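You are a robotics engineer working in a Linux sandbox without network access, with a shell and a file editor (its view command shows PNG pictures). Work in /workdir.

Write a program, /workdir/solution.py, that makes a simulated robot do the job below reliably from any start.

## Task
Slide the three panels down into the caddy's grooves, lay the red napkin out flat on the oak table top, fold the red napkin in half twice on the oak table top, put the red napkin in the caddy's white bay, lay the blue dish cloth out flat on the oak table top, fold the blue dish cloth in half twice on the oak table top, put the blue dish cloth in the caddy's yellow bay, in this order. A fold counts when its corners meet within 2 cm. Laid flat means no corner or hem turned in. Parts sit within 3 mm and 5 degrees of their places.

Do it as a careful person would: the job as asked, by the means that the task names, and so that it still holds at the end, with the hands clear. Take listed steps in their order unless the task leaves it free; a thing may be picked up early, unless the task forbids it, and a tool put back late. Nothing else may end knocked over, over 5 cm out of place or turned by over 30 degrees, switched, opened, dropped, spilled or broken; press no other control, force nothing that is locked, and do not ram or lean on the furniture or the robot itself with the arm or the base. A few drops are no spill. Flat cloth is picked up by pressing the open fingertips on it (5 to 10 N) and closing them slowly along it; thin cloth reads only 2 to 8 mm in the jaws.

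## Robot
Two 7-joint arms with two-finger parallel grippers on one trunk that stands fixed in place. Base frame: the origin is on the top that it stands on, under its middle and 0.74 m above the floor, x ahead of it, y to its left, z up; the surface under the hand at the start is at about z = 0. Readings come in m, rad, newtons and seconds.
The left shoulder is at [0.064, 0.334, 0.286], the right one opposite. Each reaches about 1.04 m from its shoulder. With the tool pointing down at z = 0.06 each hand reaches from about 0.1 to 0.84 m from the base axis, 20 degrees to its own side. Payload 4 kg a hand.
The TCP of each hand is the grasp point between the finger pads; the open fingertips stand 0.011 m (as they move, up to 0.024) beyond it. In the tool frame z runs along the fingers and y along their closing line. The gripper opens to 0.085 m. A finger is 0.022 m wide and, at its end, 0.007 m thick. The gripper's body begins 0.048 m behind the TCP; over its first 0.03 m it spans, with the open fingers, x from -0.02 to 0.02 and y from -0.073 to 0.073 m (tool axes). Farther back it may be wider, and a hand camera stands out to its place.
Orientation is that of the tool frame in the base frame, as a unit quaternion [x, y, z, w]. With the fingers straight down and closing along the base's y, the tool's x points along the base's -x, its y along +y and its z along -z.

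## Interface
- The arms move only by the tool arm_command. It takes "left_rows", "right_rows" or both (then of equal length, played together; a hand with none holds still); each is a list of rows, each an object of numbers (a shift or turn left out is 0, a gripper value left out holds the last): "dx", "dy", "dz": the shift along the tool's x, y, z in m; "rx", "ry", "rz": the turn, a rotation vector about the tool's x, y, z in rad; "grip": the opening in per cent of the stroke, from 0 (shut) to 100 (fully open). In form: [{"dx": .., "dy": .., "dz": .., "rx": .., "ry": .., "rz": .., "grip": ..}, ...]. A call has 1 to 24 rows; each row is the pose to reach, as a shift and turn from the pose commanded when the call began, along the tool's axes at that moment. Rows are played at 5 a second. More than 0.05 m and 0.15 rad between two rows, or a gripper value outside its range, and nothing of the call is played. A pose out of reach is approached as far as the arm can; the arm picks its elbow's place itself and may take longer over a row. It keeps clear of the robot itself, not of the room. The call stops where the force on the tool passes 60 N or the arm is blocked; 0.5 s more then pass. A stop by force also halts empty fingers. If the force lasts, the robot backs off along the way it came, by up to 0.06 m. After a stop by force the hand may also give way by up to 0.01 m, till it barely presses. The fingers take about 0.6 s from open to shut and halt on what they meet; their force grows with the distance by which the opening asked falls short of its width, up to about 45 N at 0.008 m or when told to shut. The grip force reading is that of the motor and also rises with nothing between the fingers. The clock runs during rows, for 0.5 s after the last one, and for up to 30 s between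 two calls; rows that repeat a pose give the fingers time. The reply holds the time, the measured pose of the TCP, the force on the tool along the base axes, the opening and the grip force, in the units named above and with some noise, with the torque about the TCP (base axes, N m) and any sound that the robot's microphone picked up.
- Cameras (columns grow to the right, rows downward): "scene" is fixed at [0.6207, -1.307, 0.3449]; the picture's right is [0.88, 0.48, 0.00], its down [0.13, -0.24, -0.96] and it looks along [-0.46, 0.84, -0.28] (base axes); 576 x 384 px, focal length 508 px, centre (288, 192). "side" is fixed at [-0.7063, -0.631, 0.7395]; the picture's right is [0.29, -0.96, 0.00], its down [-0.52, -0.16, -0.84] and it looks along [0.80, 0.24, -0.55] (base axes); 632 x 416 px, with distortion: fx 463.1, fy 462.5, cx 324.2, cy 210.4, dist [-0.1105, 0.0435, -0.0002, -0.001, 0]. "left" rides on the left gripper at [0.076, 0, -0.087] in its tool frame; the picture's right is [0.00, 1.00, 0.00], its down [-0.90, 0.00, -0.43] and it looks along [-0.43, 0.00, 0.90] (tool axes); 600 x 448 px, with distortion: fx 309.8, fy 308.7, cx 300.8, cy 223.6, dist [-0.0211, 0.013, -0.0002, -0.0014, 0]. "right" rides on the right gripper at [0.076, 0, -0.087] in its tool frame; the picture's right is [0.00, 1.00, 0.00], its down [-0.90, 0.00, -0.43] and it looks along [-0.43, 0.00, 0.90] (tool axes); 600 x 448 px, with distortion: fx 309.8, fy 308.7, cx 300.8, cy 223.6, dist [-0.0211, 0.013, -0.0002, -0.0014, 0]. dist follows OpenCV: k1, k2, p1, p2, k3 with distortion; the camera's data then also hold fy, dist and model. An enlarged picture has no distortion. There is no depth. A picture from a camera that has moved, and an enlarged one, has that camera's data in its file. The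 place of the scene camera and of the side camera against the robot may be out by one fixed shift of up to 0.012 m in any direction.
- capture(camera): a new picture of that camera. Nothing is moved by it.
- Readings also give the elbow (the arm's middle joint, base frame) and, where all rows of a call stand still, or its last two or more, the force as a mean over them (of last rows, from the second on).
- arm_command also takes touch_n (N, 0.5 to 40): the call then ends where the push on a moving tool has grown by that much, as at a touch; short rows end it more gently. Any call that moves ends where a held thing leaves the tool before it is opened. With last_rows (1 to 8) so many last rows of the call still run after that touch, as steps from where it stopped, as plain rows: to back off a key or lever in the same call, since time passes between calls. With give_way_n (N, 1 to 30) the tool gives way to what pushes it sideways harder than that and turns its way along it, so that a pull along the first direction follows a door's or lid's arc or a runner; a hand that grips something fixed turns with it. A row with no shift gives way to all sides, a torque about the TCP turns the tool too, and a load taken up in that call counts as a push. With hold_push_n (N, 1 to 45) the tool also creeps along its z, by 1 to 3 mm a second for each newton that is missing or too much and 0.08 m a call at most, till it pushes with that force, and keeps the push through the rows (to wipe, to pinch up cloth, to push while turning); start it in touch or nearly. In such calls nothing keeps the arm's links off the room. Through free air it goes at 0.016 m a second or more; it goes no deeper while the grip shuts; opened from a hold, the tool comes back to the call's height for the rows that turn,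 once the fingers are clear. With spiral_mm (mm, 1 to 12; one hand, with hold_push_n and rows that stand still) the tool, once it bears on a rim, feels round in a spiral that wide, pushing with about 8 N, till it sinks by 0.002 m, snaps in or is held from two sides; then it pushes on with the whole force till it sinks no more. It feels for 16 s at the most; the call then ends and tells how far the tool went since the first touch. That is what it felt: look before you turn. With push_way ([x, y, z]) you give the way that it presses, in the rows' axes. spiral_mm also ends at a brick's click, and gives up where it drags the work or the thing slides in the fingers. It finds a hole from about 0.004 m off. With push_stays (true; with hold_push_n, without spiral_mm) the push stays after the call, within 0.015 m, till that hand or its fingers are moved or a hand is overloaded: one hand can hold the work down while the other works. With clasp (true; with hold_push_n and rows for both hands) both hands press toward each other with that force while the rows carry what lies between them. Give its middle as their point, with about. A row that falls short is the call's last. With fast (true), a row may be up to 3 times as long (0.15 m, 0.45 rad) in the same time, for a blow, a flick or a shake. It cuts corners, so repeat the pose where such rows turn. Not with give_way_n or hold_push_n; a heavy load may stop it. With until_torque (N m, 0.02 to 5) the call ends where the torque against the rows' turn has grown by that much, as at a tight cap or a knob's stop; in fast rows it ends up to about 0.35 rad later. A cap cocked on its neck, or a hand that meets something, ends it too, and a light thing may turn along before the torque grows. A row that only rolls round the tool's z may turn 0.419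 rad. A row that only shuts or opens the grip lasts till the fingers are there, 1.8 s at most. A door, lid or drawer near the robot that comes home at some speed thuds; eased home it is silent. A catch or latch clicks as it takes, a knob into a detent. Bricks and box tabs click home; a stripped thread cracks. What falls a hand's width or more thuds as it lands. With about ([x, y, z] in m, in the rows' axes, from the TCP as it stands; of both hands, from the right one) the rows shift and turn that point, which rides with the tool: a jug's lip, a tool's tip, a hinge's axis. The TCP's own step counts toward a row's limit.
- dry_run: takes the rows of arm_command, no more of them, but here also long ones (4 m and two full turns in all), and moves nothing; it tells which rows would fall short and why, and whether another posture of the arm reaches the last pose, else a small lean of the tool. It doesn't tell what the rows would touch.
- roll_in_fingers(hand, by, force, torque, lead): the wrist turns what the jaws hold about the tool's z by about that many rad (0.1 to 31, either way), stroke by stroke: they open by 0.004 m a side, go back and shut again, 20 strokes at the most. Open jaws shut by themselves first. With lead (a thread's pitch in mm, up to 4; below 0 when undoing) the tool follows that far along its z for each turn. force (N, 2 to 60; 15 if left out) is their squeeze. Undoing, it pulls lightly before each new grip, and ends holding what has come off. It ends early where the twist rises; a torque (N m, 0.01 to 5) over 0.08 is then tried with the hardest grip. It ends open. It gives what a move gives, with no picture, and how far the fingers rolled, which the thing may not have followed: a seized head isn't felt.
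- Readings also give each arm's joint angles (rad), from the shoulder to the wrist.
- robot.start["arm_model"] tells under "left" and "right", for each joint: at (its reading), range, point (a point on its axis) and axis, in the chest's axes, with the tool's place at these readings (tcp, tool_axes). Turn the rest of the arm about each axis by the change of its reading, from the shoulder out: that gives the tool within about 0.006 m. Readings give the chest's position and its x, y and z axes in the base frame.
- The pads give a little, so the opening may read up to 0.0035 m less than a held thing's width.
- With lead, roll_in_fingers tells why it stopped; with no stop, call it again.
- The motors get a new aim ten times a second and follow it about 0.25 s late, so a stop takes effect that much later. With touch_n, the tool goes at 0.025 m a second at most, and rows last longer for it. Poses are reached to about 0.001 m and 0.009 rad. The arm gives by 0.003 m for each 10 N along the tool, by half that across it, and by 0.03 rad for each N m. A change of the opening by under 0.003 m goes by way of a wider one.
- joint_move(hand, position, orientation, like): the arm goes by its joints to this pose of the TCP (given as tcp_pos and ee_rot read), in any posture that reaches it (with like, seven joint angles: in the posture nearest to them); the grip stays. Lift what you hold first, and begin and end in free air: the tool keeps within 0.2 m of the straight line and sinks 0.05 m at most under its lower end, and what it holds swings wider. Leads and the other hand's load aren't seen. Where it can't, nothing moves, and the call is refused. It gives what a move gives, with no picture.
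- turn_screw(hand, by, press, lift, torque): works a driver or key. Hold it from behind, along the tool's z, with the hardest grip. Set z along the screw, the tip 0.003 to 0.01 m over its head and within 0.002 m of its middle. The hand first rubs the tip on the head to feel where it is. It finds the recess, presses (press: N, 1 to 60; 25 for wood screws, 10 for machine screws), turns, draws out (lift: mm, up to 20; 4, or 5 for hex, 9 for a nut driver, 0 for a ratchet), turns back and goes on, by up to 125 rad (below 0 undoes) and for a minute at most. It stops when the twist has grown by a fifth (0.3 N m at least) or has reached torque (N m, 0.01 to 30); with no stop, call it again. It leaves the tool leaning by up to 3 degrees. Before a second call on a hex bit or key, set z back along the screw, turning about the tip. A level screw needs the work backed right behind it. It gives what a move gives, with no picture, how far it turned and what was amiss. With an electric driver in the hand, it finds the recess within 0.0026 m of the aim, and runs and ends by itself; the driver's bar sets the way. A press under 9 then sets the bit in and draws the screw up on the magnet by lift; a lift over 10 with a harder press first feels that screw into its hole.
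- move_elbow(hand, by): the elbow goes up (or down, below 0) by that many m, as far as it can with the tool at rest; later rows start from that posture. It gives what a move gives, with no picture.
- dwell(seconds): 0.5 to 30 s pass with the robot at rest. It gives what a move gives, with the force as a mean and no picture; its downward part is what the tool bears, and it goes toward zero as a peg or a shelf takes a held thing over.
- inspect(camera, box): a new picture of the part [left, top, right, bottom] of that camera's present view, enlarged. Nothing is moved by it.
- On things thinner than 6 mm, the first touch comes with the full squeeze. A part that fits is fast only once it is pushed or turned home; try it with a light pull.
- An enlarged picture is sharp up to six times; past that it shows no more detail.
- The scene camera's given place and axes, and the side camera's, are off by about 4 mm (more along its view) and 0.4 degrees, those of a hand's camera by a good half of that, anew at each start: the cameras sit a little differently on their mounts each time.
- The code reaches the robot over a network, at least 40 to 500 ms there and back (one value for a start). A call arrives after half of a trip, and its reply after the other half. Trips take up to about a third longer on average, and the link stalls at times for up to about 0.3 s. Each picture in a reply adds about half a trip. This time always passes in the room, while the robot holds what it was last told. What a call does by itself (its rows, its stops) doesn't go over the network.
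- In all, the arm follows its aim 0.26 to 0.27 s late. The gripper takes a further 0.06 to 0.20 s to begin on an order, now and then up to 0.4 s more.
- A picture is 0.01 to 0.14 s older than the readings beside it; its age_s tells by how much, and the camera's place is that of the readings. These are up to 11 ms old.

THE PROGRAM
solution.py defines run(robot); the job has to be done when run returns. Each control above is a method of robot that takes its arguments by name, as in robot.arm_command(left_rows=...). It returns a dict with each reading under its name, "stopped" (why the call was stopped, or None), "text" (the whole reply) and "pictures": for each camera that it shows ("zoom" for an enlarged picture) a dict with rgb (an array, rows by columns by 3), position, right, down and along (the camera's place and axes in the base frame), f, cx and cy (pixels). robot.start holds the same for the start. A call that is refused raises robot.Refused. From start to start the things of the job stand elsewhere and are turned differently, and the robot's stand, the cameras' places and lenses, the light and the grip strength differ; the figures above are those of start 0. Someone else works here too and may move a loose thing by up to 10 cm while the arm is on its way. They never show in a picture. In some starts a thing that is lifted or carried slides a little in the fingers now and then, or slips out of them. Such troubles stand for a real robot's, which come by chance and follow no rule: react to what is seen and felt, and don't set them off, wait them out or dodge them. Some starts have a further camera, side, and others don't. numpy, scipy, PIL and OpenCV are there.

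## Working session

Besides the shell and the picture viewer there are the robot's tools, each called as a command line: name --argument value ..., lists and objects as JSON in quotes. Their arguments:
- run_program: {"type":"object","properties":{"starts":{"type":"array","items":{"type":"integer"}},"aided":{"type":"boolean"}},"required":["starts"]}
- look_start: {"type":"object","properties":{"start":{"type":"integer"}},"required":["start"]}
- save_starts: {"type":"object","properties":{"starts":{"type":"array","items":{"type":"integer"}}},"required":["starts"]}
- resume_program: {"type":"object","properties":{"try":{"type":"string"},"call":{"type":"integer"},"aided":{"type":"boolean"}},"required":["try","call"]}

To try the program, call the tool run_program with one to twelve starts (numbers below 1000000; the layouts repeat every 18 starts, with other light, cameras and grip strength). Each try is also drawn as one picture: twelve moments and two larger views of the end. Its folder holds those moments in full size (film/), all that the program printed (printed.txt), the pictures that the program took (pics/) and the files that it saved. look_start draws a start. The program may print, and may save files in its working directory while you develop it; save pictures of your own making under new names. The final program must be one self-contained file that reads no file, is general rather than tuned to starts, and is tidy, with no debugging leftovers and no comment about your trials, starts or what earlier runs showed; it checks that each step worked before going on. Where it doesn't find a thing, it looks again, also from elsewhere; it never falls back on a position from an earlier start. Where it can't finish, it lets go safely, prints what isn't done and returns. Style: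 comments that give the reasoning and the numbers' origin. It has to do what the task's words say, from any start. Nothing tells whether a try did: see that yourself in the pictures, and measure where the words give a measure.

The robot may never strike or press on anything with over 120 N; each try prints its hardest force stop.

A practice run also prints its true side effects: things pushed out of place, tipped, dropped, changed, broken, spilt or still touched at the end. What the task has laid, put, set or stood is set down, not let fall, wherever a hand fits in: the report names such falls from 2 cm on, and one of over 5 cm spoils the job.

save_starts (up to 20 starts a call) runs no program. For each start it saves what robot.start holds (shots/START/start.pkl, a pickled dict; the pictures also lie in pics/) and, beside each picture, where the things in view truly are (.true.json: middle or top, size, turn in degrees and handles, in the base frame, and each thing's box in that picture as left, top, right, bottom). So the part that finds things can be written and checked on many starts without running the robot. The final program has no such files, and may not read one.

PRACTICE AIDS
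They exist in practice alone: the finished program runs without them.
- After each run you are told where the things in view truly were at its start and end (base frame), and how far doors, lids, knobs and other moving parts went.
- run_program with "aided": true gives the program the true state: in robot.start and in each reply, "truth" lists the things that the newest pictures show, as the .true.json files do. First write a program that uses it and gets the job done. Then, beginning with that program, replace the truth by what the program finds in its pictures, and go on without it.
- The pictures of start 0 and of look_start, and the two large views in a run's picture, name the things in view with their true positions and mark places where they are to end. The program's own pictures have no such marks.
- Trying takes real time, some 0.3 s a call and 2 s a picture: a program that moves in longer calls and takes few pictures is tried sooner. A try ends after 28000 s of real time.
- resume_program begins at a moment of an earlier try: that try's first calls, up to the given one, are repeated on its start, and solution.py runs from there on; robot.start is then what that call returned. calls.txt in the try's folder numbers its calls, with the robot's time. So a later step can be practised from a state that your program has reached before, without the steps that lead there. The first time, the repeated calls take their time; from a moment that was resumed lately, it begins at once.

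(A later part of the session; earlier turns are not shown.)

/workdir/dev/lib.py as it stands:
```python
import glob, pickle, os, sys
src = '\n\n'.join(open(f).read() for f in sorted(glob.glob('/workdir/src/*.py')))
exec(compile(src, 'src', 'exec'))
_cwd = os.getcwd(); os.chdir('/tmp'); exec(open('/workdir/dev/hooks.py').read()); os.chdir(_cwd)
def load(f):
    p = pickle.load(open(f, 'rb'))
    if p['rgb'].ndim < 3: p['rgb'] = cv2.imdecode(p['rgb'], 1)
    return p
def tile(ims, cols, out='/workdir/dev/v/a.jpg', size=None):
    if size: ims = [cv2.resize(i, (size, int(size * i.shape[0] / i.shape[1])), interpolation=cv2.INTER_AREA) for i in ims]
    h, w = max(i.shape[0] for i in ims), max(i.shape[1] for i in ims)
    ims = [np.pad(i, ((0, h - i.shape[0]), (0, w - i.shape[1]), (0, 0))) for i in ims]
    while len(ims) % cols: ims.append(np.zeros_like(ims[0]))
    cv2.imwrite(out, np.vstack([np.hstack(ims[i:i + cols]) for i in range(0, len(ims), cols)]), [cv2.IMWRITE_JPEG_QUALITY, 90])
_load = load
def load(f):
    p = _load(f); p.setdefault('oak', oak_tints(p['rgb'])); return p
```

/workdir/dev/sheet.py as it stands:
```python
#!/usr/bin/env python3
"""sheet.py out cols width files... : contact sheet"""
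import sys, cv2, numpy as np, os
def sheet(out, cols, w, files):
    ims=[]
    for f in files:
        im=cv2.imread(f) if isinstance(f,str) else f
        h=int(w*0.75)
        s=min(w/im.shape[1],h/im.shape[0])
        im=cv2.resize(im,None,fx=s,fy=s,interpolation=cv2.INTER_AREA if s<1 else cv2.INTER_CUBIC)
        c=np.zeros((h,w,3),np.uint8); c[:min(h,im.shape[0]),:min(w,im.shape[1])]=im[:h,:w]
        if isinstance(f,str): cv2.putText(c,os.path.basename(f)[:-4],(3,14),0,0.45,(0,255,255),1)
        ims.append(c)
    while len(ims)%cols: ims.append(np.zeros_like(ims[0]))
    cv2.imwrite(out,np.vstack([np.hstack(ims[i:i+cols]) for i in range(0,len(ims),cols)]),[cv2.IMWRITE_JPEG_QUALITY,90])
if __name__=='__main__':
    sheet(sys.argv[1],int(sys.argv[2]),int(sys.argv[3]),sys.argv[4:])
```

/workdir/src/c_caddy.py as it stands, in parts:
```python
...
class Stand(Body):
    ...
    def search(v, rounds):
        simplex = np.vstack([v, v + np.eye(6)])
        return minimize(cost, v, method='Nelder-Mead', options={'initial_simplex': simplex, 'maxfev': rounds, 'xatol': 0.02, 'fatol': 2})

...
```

View /workdir/dev/v/a.jpg

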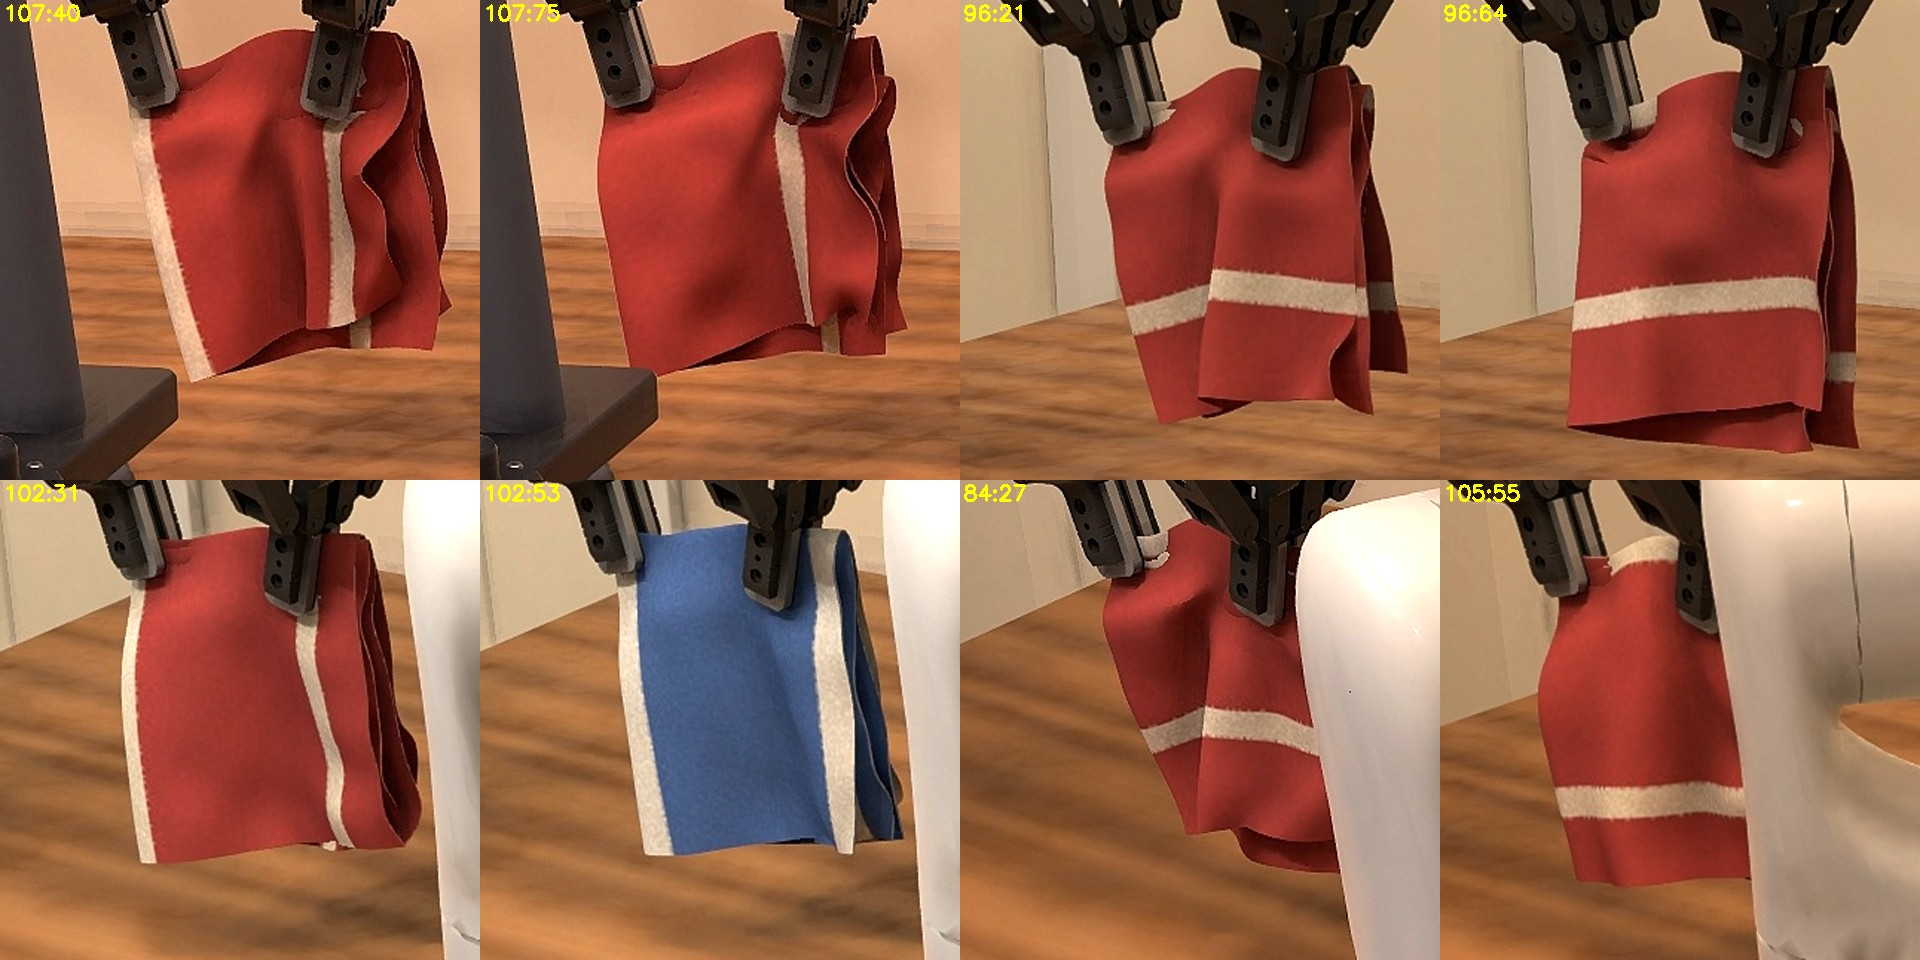

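```bash
cd /workdir
grep -l "hung on a finger" runs/*/log.txt; for f in runs/023_start72 runs/023_start75 runs/026_start101 runs/026_start104; do echo == $f; n=$(grep -n -m1 -E "hung on a finger" $f/log.txt | cut -d: -f1); head -$n $f/log.txt | tail -22 | cut -c1-190 | grep -v UNTWIST | head -16; done
```

```text
runs/021_start70/log.txt
runs/026_start101/log.txt
runs/026_start104/log.txt
== runs/023_start72
==> standard input <==

==> runs/023_start72/log.txt <==
#14 t=30 survey [0.2, -0.8] 3 []
#25 t=49 slide 0 z -1.4 T -0.17
#28 t=56 slide 1 z -10.7 T 0.11
#30 t=58   drawn 3.4
#32 t=61 slide 2 z -13.9 T 0.02
#35 t=67 seat no truth
#39 t=75 seated? -1 0.8125
#49 t=91 ['stopped in row 2 (right hand): the force on the tool passed its limit at 66 N (the readings are from after the stop); the commanded pose is now the measured one']
== runs/023_start75
==> standard input <==

==> runs/023_start75/log.txt <==
#13 t=28 survey [0.2, -0.8] 3 []
#24 t=51 slide 0 z -11.8 T 0.17
#26 t=53   drawn 2.6
#28 t=56 slide 1 z -12.5 T 0.14
#31 t=62   drawn 1.6
#34 t=66 seat no truth
#38 t=75 seated? -1 0.8125
#49 t=99 slide 0 z -10.5 T 0.13
#51 t=102   drawn 3.7
#54 t=105 seat no truth
== runs/026_start101
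#392 t=1003 pinched real=2457 l [0.303, -0.1, 0.025] w0.0019 F[2.8, 2.6, 8.9] j-0.2 | r [0.545, -0.079, 0.03] w0.0055 F[-1.5, 1.1, 7.9] j-0.6
#393 t=1005 pinched real=2466 l [0.303, -0.1, 0.025] w0.0019 F[3.5, 0.5, 8.1] j-0.2 | r [0.542, -0.079, 0.032] w0.0033 F[-5.6, 1.6, 3.6] j-0.6
#396 t=1015 taut real=2515 l [0.231, 0.119, 0.347] w0.0017 F[-0.2, -1.5, -0.1] j-0.3 | r [0.231, -0.119, 0.345] w0.0014 F[-0.5, 2.8, -0.5] j-0.4
#403 t=1034 hook share left 0.0
#405 t=1039 hook share right 0.21343773303504848
#407 t=1044 hook share right 0.19624161073825502
#416 t=1065 pulled True real=2707 l [0.412, -0.008, 0.028] w0.0116 F[0.0, -6.3, 26.0] j0.2 | r [0.408, -0.092, 0.069] w0.0252 F[0.3, 4.7, -5.5] j-0.7
#418 t=1070 rolled real=2741 l [0.412, -0.008, 0.028] w0.0116 F[-0.8, -5.9, 29.8] j0.2 | r [0.409, -0.094, 0.068] w0.0252 F[0.6, 4.6, -5.2] j-0.7
#419 t=1073 pulled True real=2760 l [0.413, -0.011, 0.028] w0.0159 F[-1.6, -11.9, 28.3] j0.2 | r [0.407, -0.103, 0.084] w0.0252 F[0.5, 9.4, -11.9] j-0.7
#421 t=1078 rolled real=2799 l [0.413, -0.011, 0.028] w0.0159 F[1.0, -11.8, 27.9] j0.2 | r [0.406, -0.103, 0.084] w0.0252 F[0.4, 9.6, -10.8] j-0.7
#422 t=1081 ['stopped in row 13 (left hand): the force on the tool passed its limit at 60 N (the readings are from after the stop); the commanded pose is now the measured one']
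#422 t=1081 TROUBLE stopped in row 13 (left hand): the force on the tool passed its limit at 60 N (the readings are from after the stop); the commanded pose is now the measured one
#422 t=1081  real=2827 l [0.413, -0.008, 0.029] w0.0109 F[1.4, -1.3, 3.2] j0.2 | r [0.409, -0.13, 0.114] w0.0252 F[-0.5, 2.5, -1.3] j-0.6
#429 t=1096 hook share left 0.0
#431 t=1100 hook share right 0.19789336316181955
#433 t=1105 hook share right 0.19674123788217748
== runs/026_start104
#656 t=1698 lifted real=4101 l [0.28, 0.059, 0.188] w0.0023 F[1.1, -2.7, 0.4] j-0.7 | r [0.279, -0.031, 0.185] w0.0025 F[-0.1, 3.4, -0.4] j0.2
#665 t=1720 RESULT 073_redfold2 folds -1 A196 s 146 133 138 143 m 9 1 1 4 b 7 8 7 5 g2
#670 t=1734 pinched real=4241 l [0.401, 0.24, 0.3] w0.0852 F[0.5, 0.5, 0.6] j-0.7 | r [0.368, -0.046, 0.026] w0.0041 F[1.1, 1.2, 6.3] j0.1
#677 t=1749 RESULT 075_reddrag folds -1 A340 s 144 255 119 267 m 9 5 11 3 b 9 9 15 15 g12
#681 t=1764 pinched real=4380 l [0.451, 0.203, 0.026] w0.0017 F[-1.4, -0.9, 6.4] j-0.2 | r [0.481, -0.006, 0.026] w0.0021 F[-0.3, 0.8, 6.7] j-0.1
#683 t=1770 taut real=4414 l [0.229, 0.113, 0.342] w0.0017 F[-0.4, -0.7, -0.1] j-0.5 | r [0.23, -0.114, 0.341] w0.0022 F[-0.8, 0.2, 0.1] j-0.3
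#688 t=1783 RESULT 076_redspread folds -1 A338 
#692 t=1794 pinched real=4475 l [0.401, 0.24, 0.3] w0.0849 F[0.5, -0.3, 0.6] j-0.7 | r [0.37, -0.004, 0.025] w0.0021 F[-1.0, -0.2, 6.4] j-0.2
#699 t=1810 RESULT 077_reddrag folds -1 A237 
#703 t=1826 pinched real=4616 l [0.425, 0.182, 0.026] w0.0036 F[0.0, -1.5, 6.5] j-0.4 | r [0.386, 0.008, 0.026] w0.0023 F[1.7, 2.0, 6.9] j0.2
#705 t=1830 taut real=4640 l [0.589, 0.09, 0.341] w0.0034 F[-0.1, -1.0, -0.3] j-0.5 | r [0.588, -0.092, 0.341] w0.0023 F[-0.1, 1.0, 0.0] j0.2
#710 t=1841 RESULT 078_redspread folds -1 A458 s 175 254 221 222 m 2 18 15 11 b 11 16 26 20 g11
#714 t=1855 pinched real=4723 l [0.458, 0.109, 0.025] w0.0021 F[-1.9, -4.3, 7.3] j-0.5 | r [0.431, -0.105, 0.025] w0.0024 F[0.1, 2.0, 8.0] j0.0
#716 t=1859 taut real=4738 l [0.232, 0.111, 0.343] w0.0021 F[0.2, -1.3, -0.3] j-0.8 | r [0.228, -0.11, 0.342] w0.0024 F[0.0, 1.2, 0.8] j-0.1
#721 t=1871 RESULT 079_redspread folds -1 A712 s 278 272 264 267 m 4 20 15 20 b 8 12 15 12 g4
#726 t=1890 pinched real=4804 l [0.318, 0.119, 0.025] w0.0024 F[0.4, -4.1, 6.6] j-0.6 | r [0.296, -0.106, 0.025] w0.0020 F[0.4, 1.7, 8.8] j0.1
```

```bash
cd /workdir && grep -n -E "hook share|pulled|hung" runs/026_start104/log.txt | cut -c1-170 | head -20; ls runs/026_start104/ | grep -E "hook|zpull|zpin" | tr '\n' ' '; ls runs/026_start101/ | grep -E "hook|zpull|zpin" | tr '\n' ' '; for s in 72 75; do ls runs/023_start$s | grep -E "hook" | head -3 | tr '\n' ' '; n=$(grep -n -m1 "pulled" runs/023_start$s/log.txt | cut -d: -f1); echo; head -$n runs/023_start$s/log.txt | tail -7 | cut -c1-190; done
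```

```text
75:#315 t=806 hook share left 0.0
76:#317 t=810 hook share right 0.09090604026845638
77:#319 t=815 hook share right 0.0
159:#748 t=1947 hook share left 0.07238627889634601
160:#750 t=1952 hook share left 0.03133855331841909
161:#758 t=1972 pulled False real=4930 l [0.41, 0.144, 0.128] w0.0247 F[-1.0, 0.4, 0.5] j-0.5 | r [0.413, -0.0, 0.024] w0.0096 F[-5.0, -7.6, 29.6] j0.2
162:#761 t=1977 TROUBLE the cloth hung on a finger
164:#767 t=1989 hook share left 0.0737434750186428
165:#769 t=1994 hook share left 0.029328859060402685
166:#777 t=2014 pulled False real=4982 l [0.41, 0.144, 0.127] w0.0250 F[-1.0, 0.7, 0.7] j-0.8 | r [0.41, 0.0, 0.024] w0.0097 F[-5.6, -5.9, 31.3] j0.2
167:#780 t=2020 TROUBLE the cloth hung on a finger
169:#786 t=2033 hook share left 0.07596569724086502
170:#788 t=2038 hook share left 0.030149142431021625
171:#796 t=2058 pulled False real=5027 l [0.41, 0.142, 0.127] w0.0249 F[-0.2, 0.6, 0.1] j-1.0 | r [0.412, -0.001, 0.024] w0.0103 F[-7.0, -7.2, 30.8] j0.2
172:#799 t=2064 TROUBLE the cloth hung on a finger
x036_hook.jpg x037_hook.jpg x038_hook.jpg x082_hook.jpg x083_hook.jpg x084_zpin.jpg x085_zpull.jpg x087_hook.jpg x088_hook.jpg x089_zpin.jpg x090_zpull.jpg x092_hook.jpg x093_hook.jpg x094_zpin.jpg x095_zpull.jpg x033_hook.jpg x034_hook.jpg x035_hook.jpg x036_zpin.jpg x037_zpull.jpg x038_zpull.jpg x040_hook.jpg x041_hook.jpg x042_hook.jpg x043_zpin.jpg x044_zpull.jpg x045_zpull.jpg x046_zpull.jpg x049_hook.jpg x050_hook.jpg x051_hook.jpg x052_zpin.jpg x053_zpull.jpg x054_zpull.jpg x055_zpull.jpg x057_hook.jpg x058_hook.jpg x059_hook.jpg x060_zpin.jpg x061_zpull.jpg x062_zpull.jpg x063_zpull.jpg x065_hook.jpg x066_hook.jpg x067_hook.jpg x068_zpin.jpg x069_zpull.jpg x070_zpull.jpg x072_hook.jpg x073_hook.jpg x074_hook.jpg x075_zpin.jpg x076_zpull.jpg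 x077_zpull.jpg x078_zpull.jpg x081_hook.jpg x082_hook.jpg x083_hook.jpg x026_hook.jpg x027_hook.jpg x028_hook.jpg 
#25 t=49 slide 0 z -1.4 T -0.17
#28 t=56 slide 1 z -10.7 T 0.11
#30 t=58   drawn 3.4
#32 t=61 slide 2 z -13.9 T 0.02
#35 t=67 seat no truth
#39 t=75 seated? -1 0.8125
#49 t=91 ['stopped in row 2 (right hand): the force on the tool passed its limit at 66 N (the readings are from after the stop); the commanded pose is now the measured one']
x015_hook.jpg x016_hook.jpg x018_hook.jpg 
#28 t=56 slide 1 z -12.5 T 0.14
#31 t=62   drawn 1.6
#34 t=66 seat no truth
#38 t=75 seated? -1 0.8125
#49 t=99 slide 0 z -10.5 T 0.13
#51 t=102   drawn 3.7
#54 t=105 seat no truth
```

```bash
cd /workdir && R=runs/026_start104; S=runs/026_start101; python3 dev/sheet.py dev/v/a.jpg 5 384 $R/x081* $R/x082_hook.jpg $R/x083_hook.jpg $R/x084_zpin.jpg $R/x085_zpull.jpg $S/x034_hook.jpg $S/x036_zpin.jpg $S/x037_zpull.jpg $S/x038_zpull.jpg $S/x046_zpull.jpg runs/023_start72/x026_hook.jpg runs/023_start72/x027_hook.jpg runs/023_start75/x015_hook.jpg runs/023_start75/x016_hook.jpg runs/023_start75/x018_hook.jpg; sed -n 150,160p $R/log.txt | cut -c1-200; for s in 72 75; do grep -v UNTW runs/023_start$s/log.txt | grep -n -B5 -m1 -E "TROUBLE.*(finger|meet|short|force)|hook" | cut -c1-190 | tail -6; done
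```

```text
#703 t=1826 pinched real=4616 l [0.425, 0.182, 0.026] w0.0036 F[0.0, -1.5, 6.5] j-0.4 | r [0.386, 0.008, 0.026] w0.0023 F[1.7, 2.0, 6.9] j0.2
#705 t=1830 taut real=4640 l [0.589, 0.09, 0.341] w0.0034 F[-0.1, -1.0, -0.3] j-0.5 | r [0.588, -0.092, 0.341] w0.0023 F[-0.1, 1.0, 0.0] j0.2
#710 t=1841 RESULT 078_redspread folds -1 A458 s 175 254 221 222 m 2 18 15 11 b 11 16 26 20 g11
#714 t=1855 pinched real=4723 l [0.458, 0.109, 0.025] w0.0021 F[-1.9, -4.3, 7.3] j-0.5 | r [0.431, -0.105, 0.025] w0.0024 F[0.1, 2.0, 8.0] j0.0
#716 t=1859 taut real=4738 l [0.232, 0.111, 0.343] w0.0021 F[0.2, -1.3, -0.3] j-0.8 | r [0.228, -0.11, 0.342] w0.0024 F[0.0, 1.2, 0.8] j-0.1
#721 t=1871 RESULT 079_redspread folds -1 A712 s 278 272 264 267 m 4 20 15 20 b 8 12 15 12 g4
#726 t=1890 pinched real=4804 l [0.318, 0.119, 0.025] w0.0024 F[0.4, -4.1, 6.6] j-0.6 | r [0.296, -0.106, 0.025] w0.0020 F[0.4, 1.7, 8.8] j0.1
#728 t=1897 taut real=4827 l [0.231, 0.113, 0.343] w0.0024 F[0.0, -2.0, 0.0] j-1.0 | r [0.229, -0.116, 0.342] w0.0020 F[0.5, 1.3, 0.2] j0.1
#733 t=1912 RESULT 080_redflip folds -1 A714 s 272 267 269 273 m 18 5 29 9 b 11 10 14 10 g2
#748 t=1947 hook share left 0.07238627889634601
#750 t=1952 hook share left 0.03133855331841909
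4-#30 t=58   drawn 3.4
5-#32 t=61 slide 2 z -13.9 T 0.02
6-#35 t=67 seat no truth
7-#39 t=75 seated? -1 0.8125
8-#49 t=91 ['stopped in row 2 (right hand): the force on the tool passed its limit at 66 N (the readings are from after the stop); the commanded pose is now the measured one']
9:#49 t=91 TROUBLE stopped in row 2 (right hand): the force on the tool passed its limit at 66 N (the readings are from after the stop); the commanded pose is now the measured one
26-#119 t=266 RESULT 012_redspreadB folds -1 A563 
27-#123 t=286 pinched real=602 l [0.495, 0.015, 0.025] w0.0018 F[-3.3, -1.8, 7.9] j0.2 | r [0.388, -0.187, 0.025] w0.0017 F[0.3, 3.9, 6.8] j-0.0
28-#130 t=303 RESULT 013_redspreadB folds -1 A705 s 269 269 260 269 m 1 13 12 22 b 7 19 14 50 g3
29-#135 t=319 pinched real=681 l [0.302, -0.114, 0.025] w0.0015 F[3.6, 1.9, 7.2] j0.1 | r [0.525, -0.108, 0.025] w0.0020 F[-5.4, 2.2, 6.7] j-0.0
30-#148 t=359 ['left hand out of reach, approached as far as the arm can: row 10 (row 10: joint 6 at its end (1 is at the shoulder); short by 0.023 m and 0.07 rad)']
31:#148 t=359 TROUBLE a hand fell short
```

View /workdir/dev/v/a.jpg

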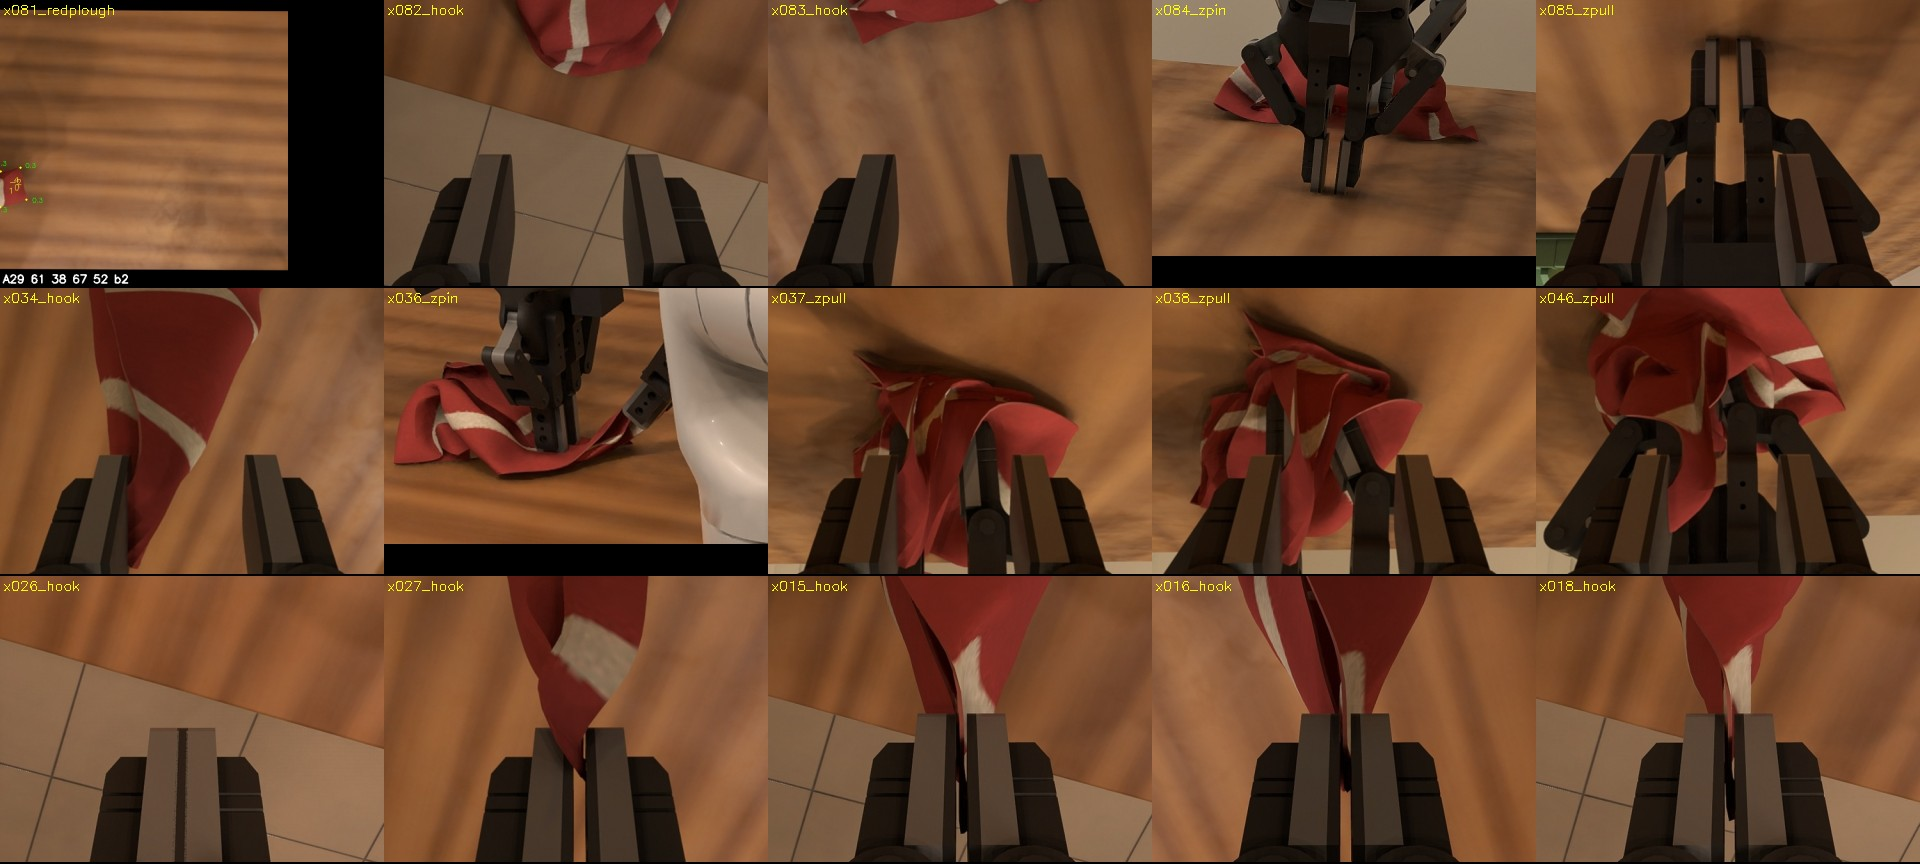

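```bash
cd /workdir && head -c 600 runs/026_start101/calls.txt; echo; tail -3 runs/026_start101/calls.txt | cut -c1-300; cat runs/026_start101/printed.txt; for s in 72 75; do n=$(grep -n -m1 "a hand fell short" runs/023_start$s/log.txt | cut -d: -f1); head -$n runs/023_start$s/log.txt | grep -v UNTW | tail -5 | cut -c1-190; done; n=$(grep -n -m1 "hung on" runs/021_start70/log.txt | cut -d: -f1); head -$n runs/021_start70/log.txt | grep -v UNTW | tail -7 | cut -c1-190; grep -n -A3 -B4 "#315 t=806" runs/026_start104/log.txt | cut -c1-190
```

```text
1 4.2 s arm_command
2 8.5 s arm_command
3 9.3 s arm_command
4 9.4 s inspect
5 15.0 s arm_command
6 15.8 s arm_command
7 16.1 s inspect
8 21.6 s arm_command
9 22.4 s arm_command
10 22.5 s inspect
11 24.4 s arm_command
12 25.2 s arm_command
13 25.3 s inspect
14 28.6 s arm_command
15 29.4 s arm_command
16 29.5 s capture
17 32.5 s arm_command
18 34.6 s arm_command
19 35.7 s arm_command
20 38.9 s arm_command
21 39.7 s arm_command
22 39.8 s capture
23 43.4 s arm_command
24 44.8 s arm_command
25 48.6 s arm_command
26 49.7 s arm_command
27 51.1 s arm_command
28 51.9 s arm_command
29 54.5 s arm_command
591 1467.3 s inspect
592 1471.2 s arm_command
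593 1472.0 s arm_command
Stopped, as it stays caught on a finger. Not done: laying out, folding and putting away the red napkin; laying out, folding and putting away the blue dish cloth; making sure that the red napkin still lies folded in its bay.
#185 t=394 pinched real=714 l [0.308, 0.101, 0.025] w0.0047 F[1.0, -4.9, 6.0] j-0.1 | r [0.306, -0.128, 0.025] w0.0027 F[1.0, 3.6, 5.3] j0.0
#186 t=396 pinched real=723 l [0.306, 0.106, 0.026] w0.0020 F[0.2, 0.7, 0.8] j-0.1 | r [0.305, -0.13, 0.025] w0.0019 F[0.4, 1.7, 7.0] j0.0
#208 t=438 RESULT 031_red folds -1 A288 
#210 t=447 ["left hand out of reach, approached as far as the arm can: row 13 (row 13: the arm would meet the robot's body; short by 0.01 m and 0.017 rad)"]
#210 t=447 TROUBLE a hand fell short
#123 t=286 pinched real=602 l [0.495, 0.015, 0.025] w0.0018 F[-3.3, -1.8, 7.9] j0.2 | r [0.388, -0.187, 0.025] w0.0017 F[0.3, 3.9, 6.8] j-0.0
#130 t=303 RESULT 013_redspreadB folds -1 A705 s 269 269 260 269 m 1 13 12 22 b 7 19 14 50 g3
#135 t=319 pinched real=681 l [0.302, -0.114, 0.025] w0.0015 F[3.6, 1.9, 7.2] j0.1 | r [0.525, -0.108, 0.025] w0.0020 F[-5.4, 2.2, 6.7] j-0.0
#148 t=359 ['left hand out of reach, approached as far as the arm can: row 10 (row 10: joint 6 at its end (1 is at the shoulder); short by 0.023 m and 0.07 rad)']
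#148 t=359 TROUBLE a hand fell short
#121 t=269 RESULT 012_redspread folds -1 A717 s 264 274 272 269 m 1 14 10 21 b 8 9 14 43 g2
#126 t=284 pinched real=513 l [0.323, -0.119, 0.025] w0.0015 F[3.2, 2.8, 5.7] j-0.1 | r [0.542, -0.103, 0.025] w0.0021 F[-4.3, 0.7, 6.6] j0.0
#140 t=328 RESULT 015_red folds -1 A182 
#144 t=349 pinched real=752 l [0.389, 0.256, 0.031] w0.0041 F[-3.0, -2.3, 13.3] j0.3 | r [0.421, -0.459, 0.3] w0.0855 F[0.4, 0.5, -0.4] j0.1
#157 t=376 RESULT 018_red folds -1 A118 
#161 t=402 pinched real=1047 l [0.526, 0.288, 0.027] w0.0077 F[1.8, 0.1, 6.7] j0.0 | r [0.424, -0.459, 0.3] w0.0855 F[-0.2, -0.2, 0.0] j0.1
#184 t=462 TROUBLE the cloth hung on a finger
71-#301 t=762 RESULT 034_redspread folds -1 A721 s 270 270 271 267 m 3 1 22 8 b 11 8 24 13 g2
72-#306 t=781 pinched real=1813 l [0.317, 0.123, 0.026] w0.0021 F[-0.9, -2.4, 6.7] j-0.4 | r [0.317, -0.113, 0.025] w0.0022 F[0.7, 2.7, 6.8] j0.0
73-#308 t=790 TROUBLE a corner has slipped
74-#308 t=790  real=1841 l [0.231, 0.17, 0.346] w0.0002 F[0.5, 0.0, -0.2] j-0.6 | r [0.23, -0.17, 0.346] w0.0022 F[-0.8, -0.1, 0.3] j0.1
75:#315 t=806 hook share left 0.0
76-#317 t=810 hook share right 0.09090604026845638
77-#319 t=815 hook share right 0.0
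78-#325 t=824 RESULT 040_red folds -1 A185 
```

```bash
cd /workdir && cat dev/t38.py; python3 dev/t38.py 021 023 024 026
```

```text
import re, glob, sys, numpy as np, collections
def parse(f):
    ev=[]; P=[]; T=[]; on=False
    for l in open(f):
        if 'PANELS DONE' in l: on=True; t0=float(re.search(r't=(\d+)',l)[1])
        if not on: continue
        if ' pinched ' in l: P.append([float(x) for x in re.findall(r'w(-?0\.\d+)',l)])
        elif 'TROUBLE' in l: T.append(l.split('TROUBLE')[1].strip()[:22])
        elif 'RESULT' in l:
            m=re.search(r't=(\d+) RESULT (\d+)_(red|blue)(\w*) folds (-?\d) A(\d+) ?(.*)',l)
            ev.append(dict(t=int(m[1]),n=m[2],col=m[3],tag=m[4],folds=int(m[5]),A=int(m[6]),rest=m[7],P=P,T=T,start=f.split('start')[1].split('/')[0])); P=[];T=[]
    return ev
if __name__=='__main__':
  for run in sys.argv[1:]:
    S=collections.defaultdict(list); first=[]; redo=[]
    for f in sorted(glob.glob('/workdir/runs/%s_start*/log.txt'%run)):
        ev=parse(f); seen=set(); t0=None; col=None
        for i,e in enumerate(ev):
            if e['col']!=col: col=e['col']; t0=e['t']; kind=first
            if e['folds']==0 and t0 is not None: kind.append((col,e['t']-t0)); t0=None
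            if e['folds']<0 and t0 is None: t0=e['t']; kind=redo
            if e['tag'].startswith(('flip','spread')): 
                e['before']=ev[i-1]['A']; S[e['col'],re.sub(r'\d','',e['tag'])].append(e)
    print('RUN',run,'first',[(c,int(np.median([t for k,t in first if k==c] or [0])),len([t for k,t in first if k==c])) for c in('red','blue')],'redo',[(c,int(np.median([t for k,t in redo if k==c] or [0])),len([t for k,t in redo if k==c])) for c in('red','blue')])
    for k in sorted(S):
        E=S[k]; w=np.array([e['P'][0] for e in E if e['P']]).ravel(); w=w[w<0.03]
        print('  ',k,'n',len(E),'missed',sum(any('missed' in t for t in e['T']) for e in E),'slipped',sum(any('slipped' in t or 'stopped' in t for t in e['T']) for e in E),
              'w<.5 %.2f <1.3 %.2f <4 %.2f thick %.2f'%((w<0.0005).mean(),((w>=0.0005)&(w<0.0013)).mean(),((w>=0.0013)&(w<0.004)).mean(),(w>=0.004).mean()),'A>700 %.2f'%np.mean([e['A']>700 for e in E]))
RUN 021 first [('red', 219, 8), ('blue', 168, 5)] redo [('red', 0, 0), ('blue', 0, 0)]
   ('blue', 'flip') n 9 missed 0 slipped 0 w<.5 0.00 <1.3 0.06 <4 0.56 thick 0.39 A>700 0.78
   ('blue', 'spread') n 18 missed 0 slipped 2 w<.5 0.00 <1.3 0.00 <4 0.50 thick 0.50 A>700 0.28
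   ('red', 'flip') n 32 missed 2 slipped 5 w<.5 0.03 <1.3 0.00 <4 0.62 thick 0.34 A>700 0.50
   ('red', 'spread') n 53 missed 2 slipped 4 w<.5 0.02 <1.3 0.00 <4 0.53 thick 0.45 A>700 0.21
RUN 023 first [('red', 199, 12), ('blue', 229, 9)] redo [('red', 429, 2), ('blue', 274, 5)]
   ('blue', 'flipA') n 11 missed 1 slipped 0 w<.5 0.05 <1.3 0.00 <4 0.55 thick 0.41 A>700 0.82
   ('blue', 'flipB') n 13 missed 1 slipped 0 w<.5 0.00 <1.3 0.00 <4 0.81 thick 0.19 A>700 1.00
   ('blue', 'spreadA') n 26 missed 1 slipped 1 w<.5 0.02 <1.3 0.00 <4 0.52 thick 0.46 A>700 0.27
   ('blue', 'spreadB') n 30 missed 3 slipped 3 w<.5 0.05 <1.3 0.03 <4 0.78 thick 0.14 A>700 0.40
   ('red', 'flipA') n 11 missed 0 slipped 0 w<.5 0.00 <1.3 0.00 <4 0.82 thick 0.18 A>700 0.73
   ('red', 'flipB') n 10 missed 1 slipped 0 w<.5 0.05 <1.3 0.00 <4 0.95 thick 0.00 A>700 0.70
   ('red', 'spreadA') n 18 missed 1 slipped 0 w<.5 0.03 <1.3 0.00 <4 0.64 thick 0.33 A>700 0.33
   ('red', 'spreadB') n 22 missed 2 slipped 1 w<.5 0.05 <1.3 0.02 <4 0.86 thick 0.07 A>700 0.45
RUN 024 first [('red', 612, 11), ('blue', 0, 0)] redo [('red', 297, 1), ('blue', 0, 0)]
   ('red', 'flip') n 137 missed 3 slipped 9 w<.5 0.01 <1.3 0.00 <4 0.73 thick 0.26 A>700 0.46
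   ('red', 'spread') n 26 missed 3 slipped 1 w<.5 0.06 <1.3 0.00 <4 0.69 thick 0.25 A>700 0.31
RUN 026 first [('red', 258, 11), ('blue', 212, 2)] redo [('red', 472, 17), ('blue', 234, 1)]
   ('blue', 'flip') n 4 missed 1 slipped 0 w<.5 0.00 <1.3 0.00 <4 0.75 thick 0.25 A>700 1.00
   ('blue', 'spread') n 8 missed 0 slipped 0 w<.5 0.00 <1.3 0.00 <4 0.88 thick 0.12 A>700 0.38
   ('red', 'flip') n 90 missed 9 slipped 10 w<.5 0.04 <1.3 0.03 <4 0.86 thick 0.07 A>700 0.80
   ('red', 'spread') n 165 missed 5 slipped 7 w<.5 0.01 <1.3 0.02 <4 0.82 thick 0.15 A>700 0.22
```

```bash
cd /workdir && cat > dev/t43.py <<'EOF'
import re, glob, sys, numpy as np, collections
C=collections.defaultdict(list)
for run in sys.argv[1:]:
  for f in sorted(glob.glob('/workdir/runs/%s_start*/log.txt'%run)):
    P=[];T=[]
    for l in open(f):
        if ' pinched ' in l: P.append(l)
        elif 'TROUBLE' in l: T.append(l)
        elif 'RESULT' in l:
            m=re.search(r'_(red|blue)(\w*) folds (-?\d) A(\d+)',l)
            if m and P and m[2].startswith(('flip','spread')):
                a,b=[np.array(eval(x)) for x in re.findall(r'[lr] (\[[^\]]*\]) w',P[0])]
                ang=np.degrees(np.arctan2(*(a-b)[:2][::-1]))-90; ang=(ang+180)%360-180
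                k='std' if abs(ang)<45 else ('L near y%s'%'+-'[int(a[1]<0)] if ang>0 else 'L far y%s'%'+-'[int(a[1]<0)])
                C[m[2][:4],k].append((int(m[4]),any('slipped' in t for t in T),any('missed' in t for t in T)))
            P=[];T=[]
for k in sorted(C):
    v=np.array(C[k]); print(k,len(v),'A>700 %.2f slip %.2f miss %.2f'%((v[:,0]>700).mean(),v[:,1].mean(),v[:,2].mean()))
EOF
python3 dev/t43.py 021 022 023 026; echo; python3 dev/t43.py 024; cat dev/cl.sh; bash dev/cl.sh 026 100 200 | cut -c1-170 | head -70
```

```text
('flip', 'L far y+') 19 A>700 0.79 slip 0.05 miss 0.11
('flip', 'L far y-') 2 A>700 1.00 slip 0.00 miss 0.00
('flip', 'L near y+') 3 A>700 1.00 slip 0.00 miss 0.00
('flip', 'L near y-') 21 A>700 0.67 slip 0.14 miss 0.14
('flip', 'std') 146 A>700 0.77 slip 0.05 miss 0.10
('spre', 'L far y+') 20 A>700 0.25 slip 0.00 miss 0.05
('spre', 'L far y-') 14 A>700 0.50 slip 0.07 miss 0.00
('spre', 'L near y+') 35 A>700 0.49 slip 0.06 miss 0.14
('spre', 'L near y-') 3 A>700 0.67 slip 0.00 miss 0.00
('spre', 'std') 285 A>700 0.22 slip 0.04 miss 0.04

('flip', 'L far y+') 7 A>700 0.43 slip 0.00 miss 0.14
('flip', 'L far y-') 2 A>700 0.50 slip 0.00 miss 0.00
('flip', 'L near y+') 2 A>700 0.50 slip 0.50 miss 0.00
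('flip', 'L near y-') 10 A>700 0.70 slip 0.00 miss 0.00
('flip', 'std') 116 A>700 0.44 slip 0.05 miss 0.02
('spre', 'L far y+') 1 A>700 1.00 slip 0.00 miss 0.00
('spre', 'L far y-') 1 A>700 1.00 slip 0.00 miss 0.00
('spre', 'L near y+') 2 A>700 0.50 slip 0.00 miss 0.50
('spre', 'std') 22 A>700 0.23 slip 0.05 miss 0.09
#!/bin/bash
# cl.sh run start [lines]: compact cloth log
sed -n '/PANELS DONE/,$p' runs/$1_start$2/log.txt | grep -v '  real=\|lifted\|PANELS' | sed 's/^#[0-9]* t=//; s/RESULT //; s/; the commanded pose.*//; s/pinched real=[0-9]* l .*\] w\(0.0[0-9]*\) F.*| r .*\] w\(0.0[0-9]*\) F.*/P(\1,\2)/; s/P(0.08[0-9]*,/P(/; s/,0.08[0-9]*)/)/; s/folds /f/' | awk '/ P\(/{p=p" "$2; next}{print $0 p; p=""}' | sed 's/P(0.0/(./g; s/,0.0/,./g' | cut -c1-170 | head -${3:-40}
174 009_red f-1 A249 
198 010_reddrag f-1 A517  (.020)
223 taut real=342 l [0.59, 0.132, 0.342] w0.0024 F[-0.5, -1.2, -0.2] j0.3 | r [0.59, -0.134, 0.344] w0.0018 F[0.2, 1.9, -1.4] j0.1 (.024,.018)
238 011_redspread f-1 A541 
259 taut real=432 l [0.231, 0.113, 0.342] w0.0027 F[0.9, -1.9, 0.3] j0.8 | r [0.23, -0.114, 0.343] w0.0017 F[-0.4, 1.2, -0.8] j-0.4 (.030,.016)
269 UNTWIST left [1.374, 0.318, 1.461, 1.782, -0.328, 1.337, -0.623]
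273 UNTWISTED [0.291, 0.124, 0.04, 1.751, -0.005, 1.271, -1.038]
274 012_redspread f-1 A712 s 276 272 262 268 m 27 12 20 0 b 40 20 10 10 g3
303 taut real=532 l [0.23, 0.116, 0.344] w0.0023 F[-0.2, -0.6, -0.4] j-0.0 | r [0.231, -0.116, 0.345] w0.0016 F[-0.5, 1.1, -0.3] j-0.3 (.023,.024)
314 013_redflip f-1 A737 s 272 272 273 276 m 12 10 22 10 b 16 12 30 12 g3
347 hook share left 0.0
351 hook share right 0.11225950782997762
355 hook share right 0.0
362 019_red f-1 A172 s 150 130 157 112 m 16 5 30 5 b 22 17 51 20 g12
386 020_reddrag f-1 A203  (.019)
404 taut real=790 l [0.23, 0.087, 0.343] w0.0016 F[-0.9, -2.7, -0.7] j0.0 | r [0.23, -0.086, 0.343] w0.0020 F[-0.8, 2.6, 0.5] j0.5 (.034,.030)
420 021_redspread f-1 A303 
442 taut real=911 l [0.59, 0.132, 0.341] w0.0021 F[-0.3, -2.6, -0.2] j-0.8 | r [0.59, -0.133, 0.341] w0.0033 F[-0.1, 2.5, 0.0] j0.9 (.021,.036)
456 022_redspread f-1 A331 
475 taut real=1006 l [0.23, 0.108, 0.344] w0.0023 F[0.0, -3.6, -0.3] j-0.5 | r [0.229, -0.108, 0.342] w0.0016 F[-0.2, 1.6, 0.6] j0.4 (.028,.036)
486 023_redspread f-1 A317 
513 024_reddrag f-1 A284  (.030)
529 taut real=1189 l [0.229, 0.102, 0.341] w0.0015 F[0.3, -1.5, -0.4] j-0.0 | r [0.23, -0.104, 0.343] w0.0018 F[0.1, 1.4, -0.2] j0.7 (.015,.018)
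539 025_redspread f-1 A318 
559 taut real=1291 l [0.589, 0.095, 0.341] w0.0023 F[-0.4, -4.0, 0.0] j0.1 | r [0.591, -0.094, 0.341] w0.0027 F[0.0, 2.4, -0.2] j0.9 (.023,.023)
571 026_redspread f-1 A695 s 267 270 273 254 m 22 11 4 6 b 10 10 8 9 g7
593 taut real=1370 l [0.59, 0.116, 0.34] w0.0026 F[0.0, -1.9, 0.2] j-0.4 | r [0.589, -0.115, 0.342] w0.0017 F[-0.9, 2.1, 0.3] j1.0 (.026,.017)
606 027_redflip f-1 A707 s 257 277 274 262 m 4 16 7 15 b 10 13 8 6 g1
630 028_redhems f-1 A720 s 265 276 271 266 m 6 12 5 15 b 14 17 7 8 g2
656 029_redplough f-1 A728 s 264 276 272 267 m 6 7 6 1 b 12 12 8 10 g3
678 taut real=1535 l [0.589, 0.121, 0.341] w0.0020 F[0.8, -1.9, -0.7] j-0.6 | r [0.589, -0.12, 0.342] w0.0015 F[-0.3, 1.9, -0.9] j0.5 (.020,.015)
691 030_redflip f-1 A751 s 275 273 275 274 m 6 5 5 9 b 8 11 9 18 g3
706 031_redplough f0 A753 s 275 272 274 275 m 7 6 4 3 b 10 9 7 9 g2
748 033_redfold1 f1 A385 s 273 138 278 139 m 6 5 -1 0 b 12 12 6 6 g2 (.021,.021)
790 UNTWIST right [0.36, -0.464, 0.592, 1.838, 0.454, 1.648, -1.34] (.015,.605) (.015,.023)
795 UNTWISTED [-0.864, -0.295, -0.054, 1.819, 0.126, 1.47, -0.763]
802 037_redfold2 f-1 A197 s 158 133 139 137 m 9 4 12 3 b 9 9 21 7 g2
826 039_reddrag f-1 A184  (.029)
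852 taut real=2001 l [0.59, 0.079, 0.34] w0.0021 F[0.3, -1.5, 0.2] j-0.5 | r [0.59, -0.079, 0.341] w0.0020 F[-0.7, 1.0, -0.5] j-1.2 (.029,.029)
867 040_redspread f-1 A273 
898 041_reddrag f-1 A236  (.049)
923 TROUBLE a corner has slipped (.007,.016)
944 042_redspread f-1 A349 
963 taut real=2286 l [0.229, 0.112, 0.342] w0.0021 F[-0.6, -1.9, 0.2] j-0.4 | r [0.23, -0.112, 0.342] w0.0020 F[-0.3, 2.1, -0.1] j-0.1 (.021,.039)
980 043_redspread f-1 A517 
999 taut real=2389 l [0.591, 0.085, 0.34] w0.0015 F[0.0, -1.6, -1.0] j-0.1 | r [0.591, -0.084, 0.341] w0.0018 F[0.7, 2.4, -0.5] j-0.1 (.020,.027)
1010 044_redspread f-1 A638 s 289 257 224 264 m 29 11 3 24 b 14 16 11 22 g15
1028 taut real=2473 l [0.232, 0.112, 0.342] w0.0017 F[0.0, -1.2, 0.7] j-0.3 | r [0.229, -0.112, 0.342] w0.0019 F[-0.6, 2.0, 0.2] j0.2 (.017,.019)
1040 045_redspread f-1 A694 s 270 268 263 275 m 8 13 11 47 b 9 19 11 35 g4
1071 TROUBLE a corner has slipped (.011,.017)
1093 046_redflip f-1 A464 
1110 taut real=2683 l [0.228, 0.131, 0.343] w0.0016 F[0.4, -2.0, -0.7] j-0.5 | r [0.229, -0.133, 0.341] w0.0016 F[-0.2, 1.7, -1.4] j-0.4 (.016,.016)
1122 047_redspread f-1 A452 
1153 048_reddrag f-1 A208  (.015)
1174 taut real=2882 l [0.23, 0.143, 0.343] w0.0023 F[-0.7, -2.0, 0.0] j0.1 | r [0.229, -0.144, 0.344] w0.0032 F[-0.5, 1.5, -0.3] j-0.2 (.023,.032)
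1186 049_redspread f-1 A404 
1211 taut real=2985 l [0.589, 0.113, 0.342] w0.0017 F[1.0, -1.7, -0.9] j-0.4 | r [0.589, -0.109, 0.341] w0.0020 F[0.8, 2.6, -0.9] j0.0 (.017,.020)
1225 050_redspread f-1 A689 s 279 269 254 269 m 19 11 40 9 b 11 10 98 13 g5
1247 taut real=3072 l [0.591, 0.091, 0.34] w0.0032 F[-1.4, -1.2, -0.2] j-0.1 | r [0.59, -0.089, 0.341] w0.0017 F[-0.4, 1.4, -0.5] j0.1 (.032,.027)
1258 051_redflip f-1 A703 s 273 267 267 275 m 2 14 7 49 b 5 9 11 60 g6
1282 052_redplough f-1 A727 s 272 268 270 273 m 1 5 7 23 b 6 9 12 16 g4
1298 053_reddraw f-1 A738 s 273 271 270 275 m 1 6 6 19 b 7 11 11 6 g3
1312 054_redplough f0 A744 s 273 271 271 275 m 1 5 6 3 b 7 9 10 10 g3
1349 056_redfold1 f1 A379 s 279 135 275 137 m 4 8 -1 1 b 11 13 7 10 g2 (.017,.021)
1393 060_redfold2 f-1 A190 s 135 128 139 148 m 8 -1 1 6 b 8 8 7 10 g4 (.024,.600) (.024,.022)
1416 062_reddrag f-1 A332 s 131 276 140 246 m 17 14 35 -9 b 15 21 9 9 g12 (.025)
1440 taut real=3630 l [0.59, 0.113, 0.342] w0.0020 F[0.2, -2.0, -0.2] j-0.8 | r [0.591, -0.113, 0.342] w0.0027 F[-0.1, 2.0, 0.2] j0.2 (.020,.027)
1453 063_redspread f-1 A351 s 129 285 140 261 m 15 17 14 16 b 16 11 11 18 g8
1476 064_reddrag f-1 A286  (.020)
1498 taut real=3793 l [0.591, 0.121, 0.342] w0.0019 F[-0.1, -0.8, 0.1] j-0.8 | r [0.589, -0.121, 0.342] w0.0026 F[-0.3, 1.4, 0.1] j0.2 (.019,.026)
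```

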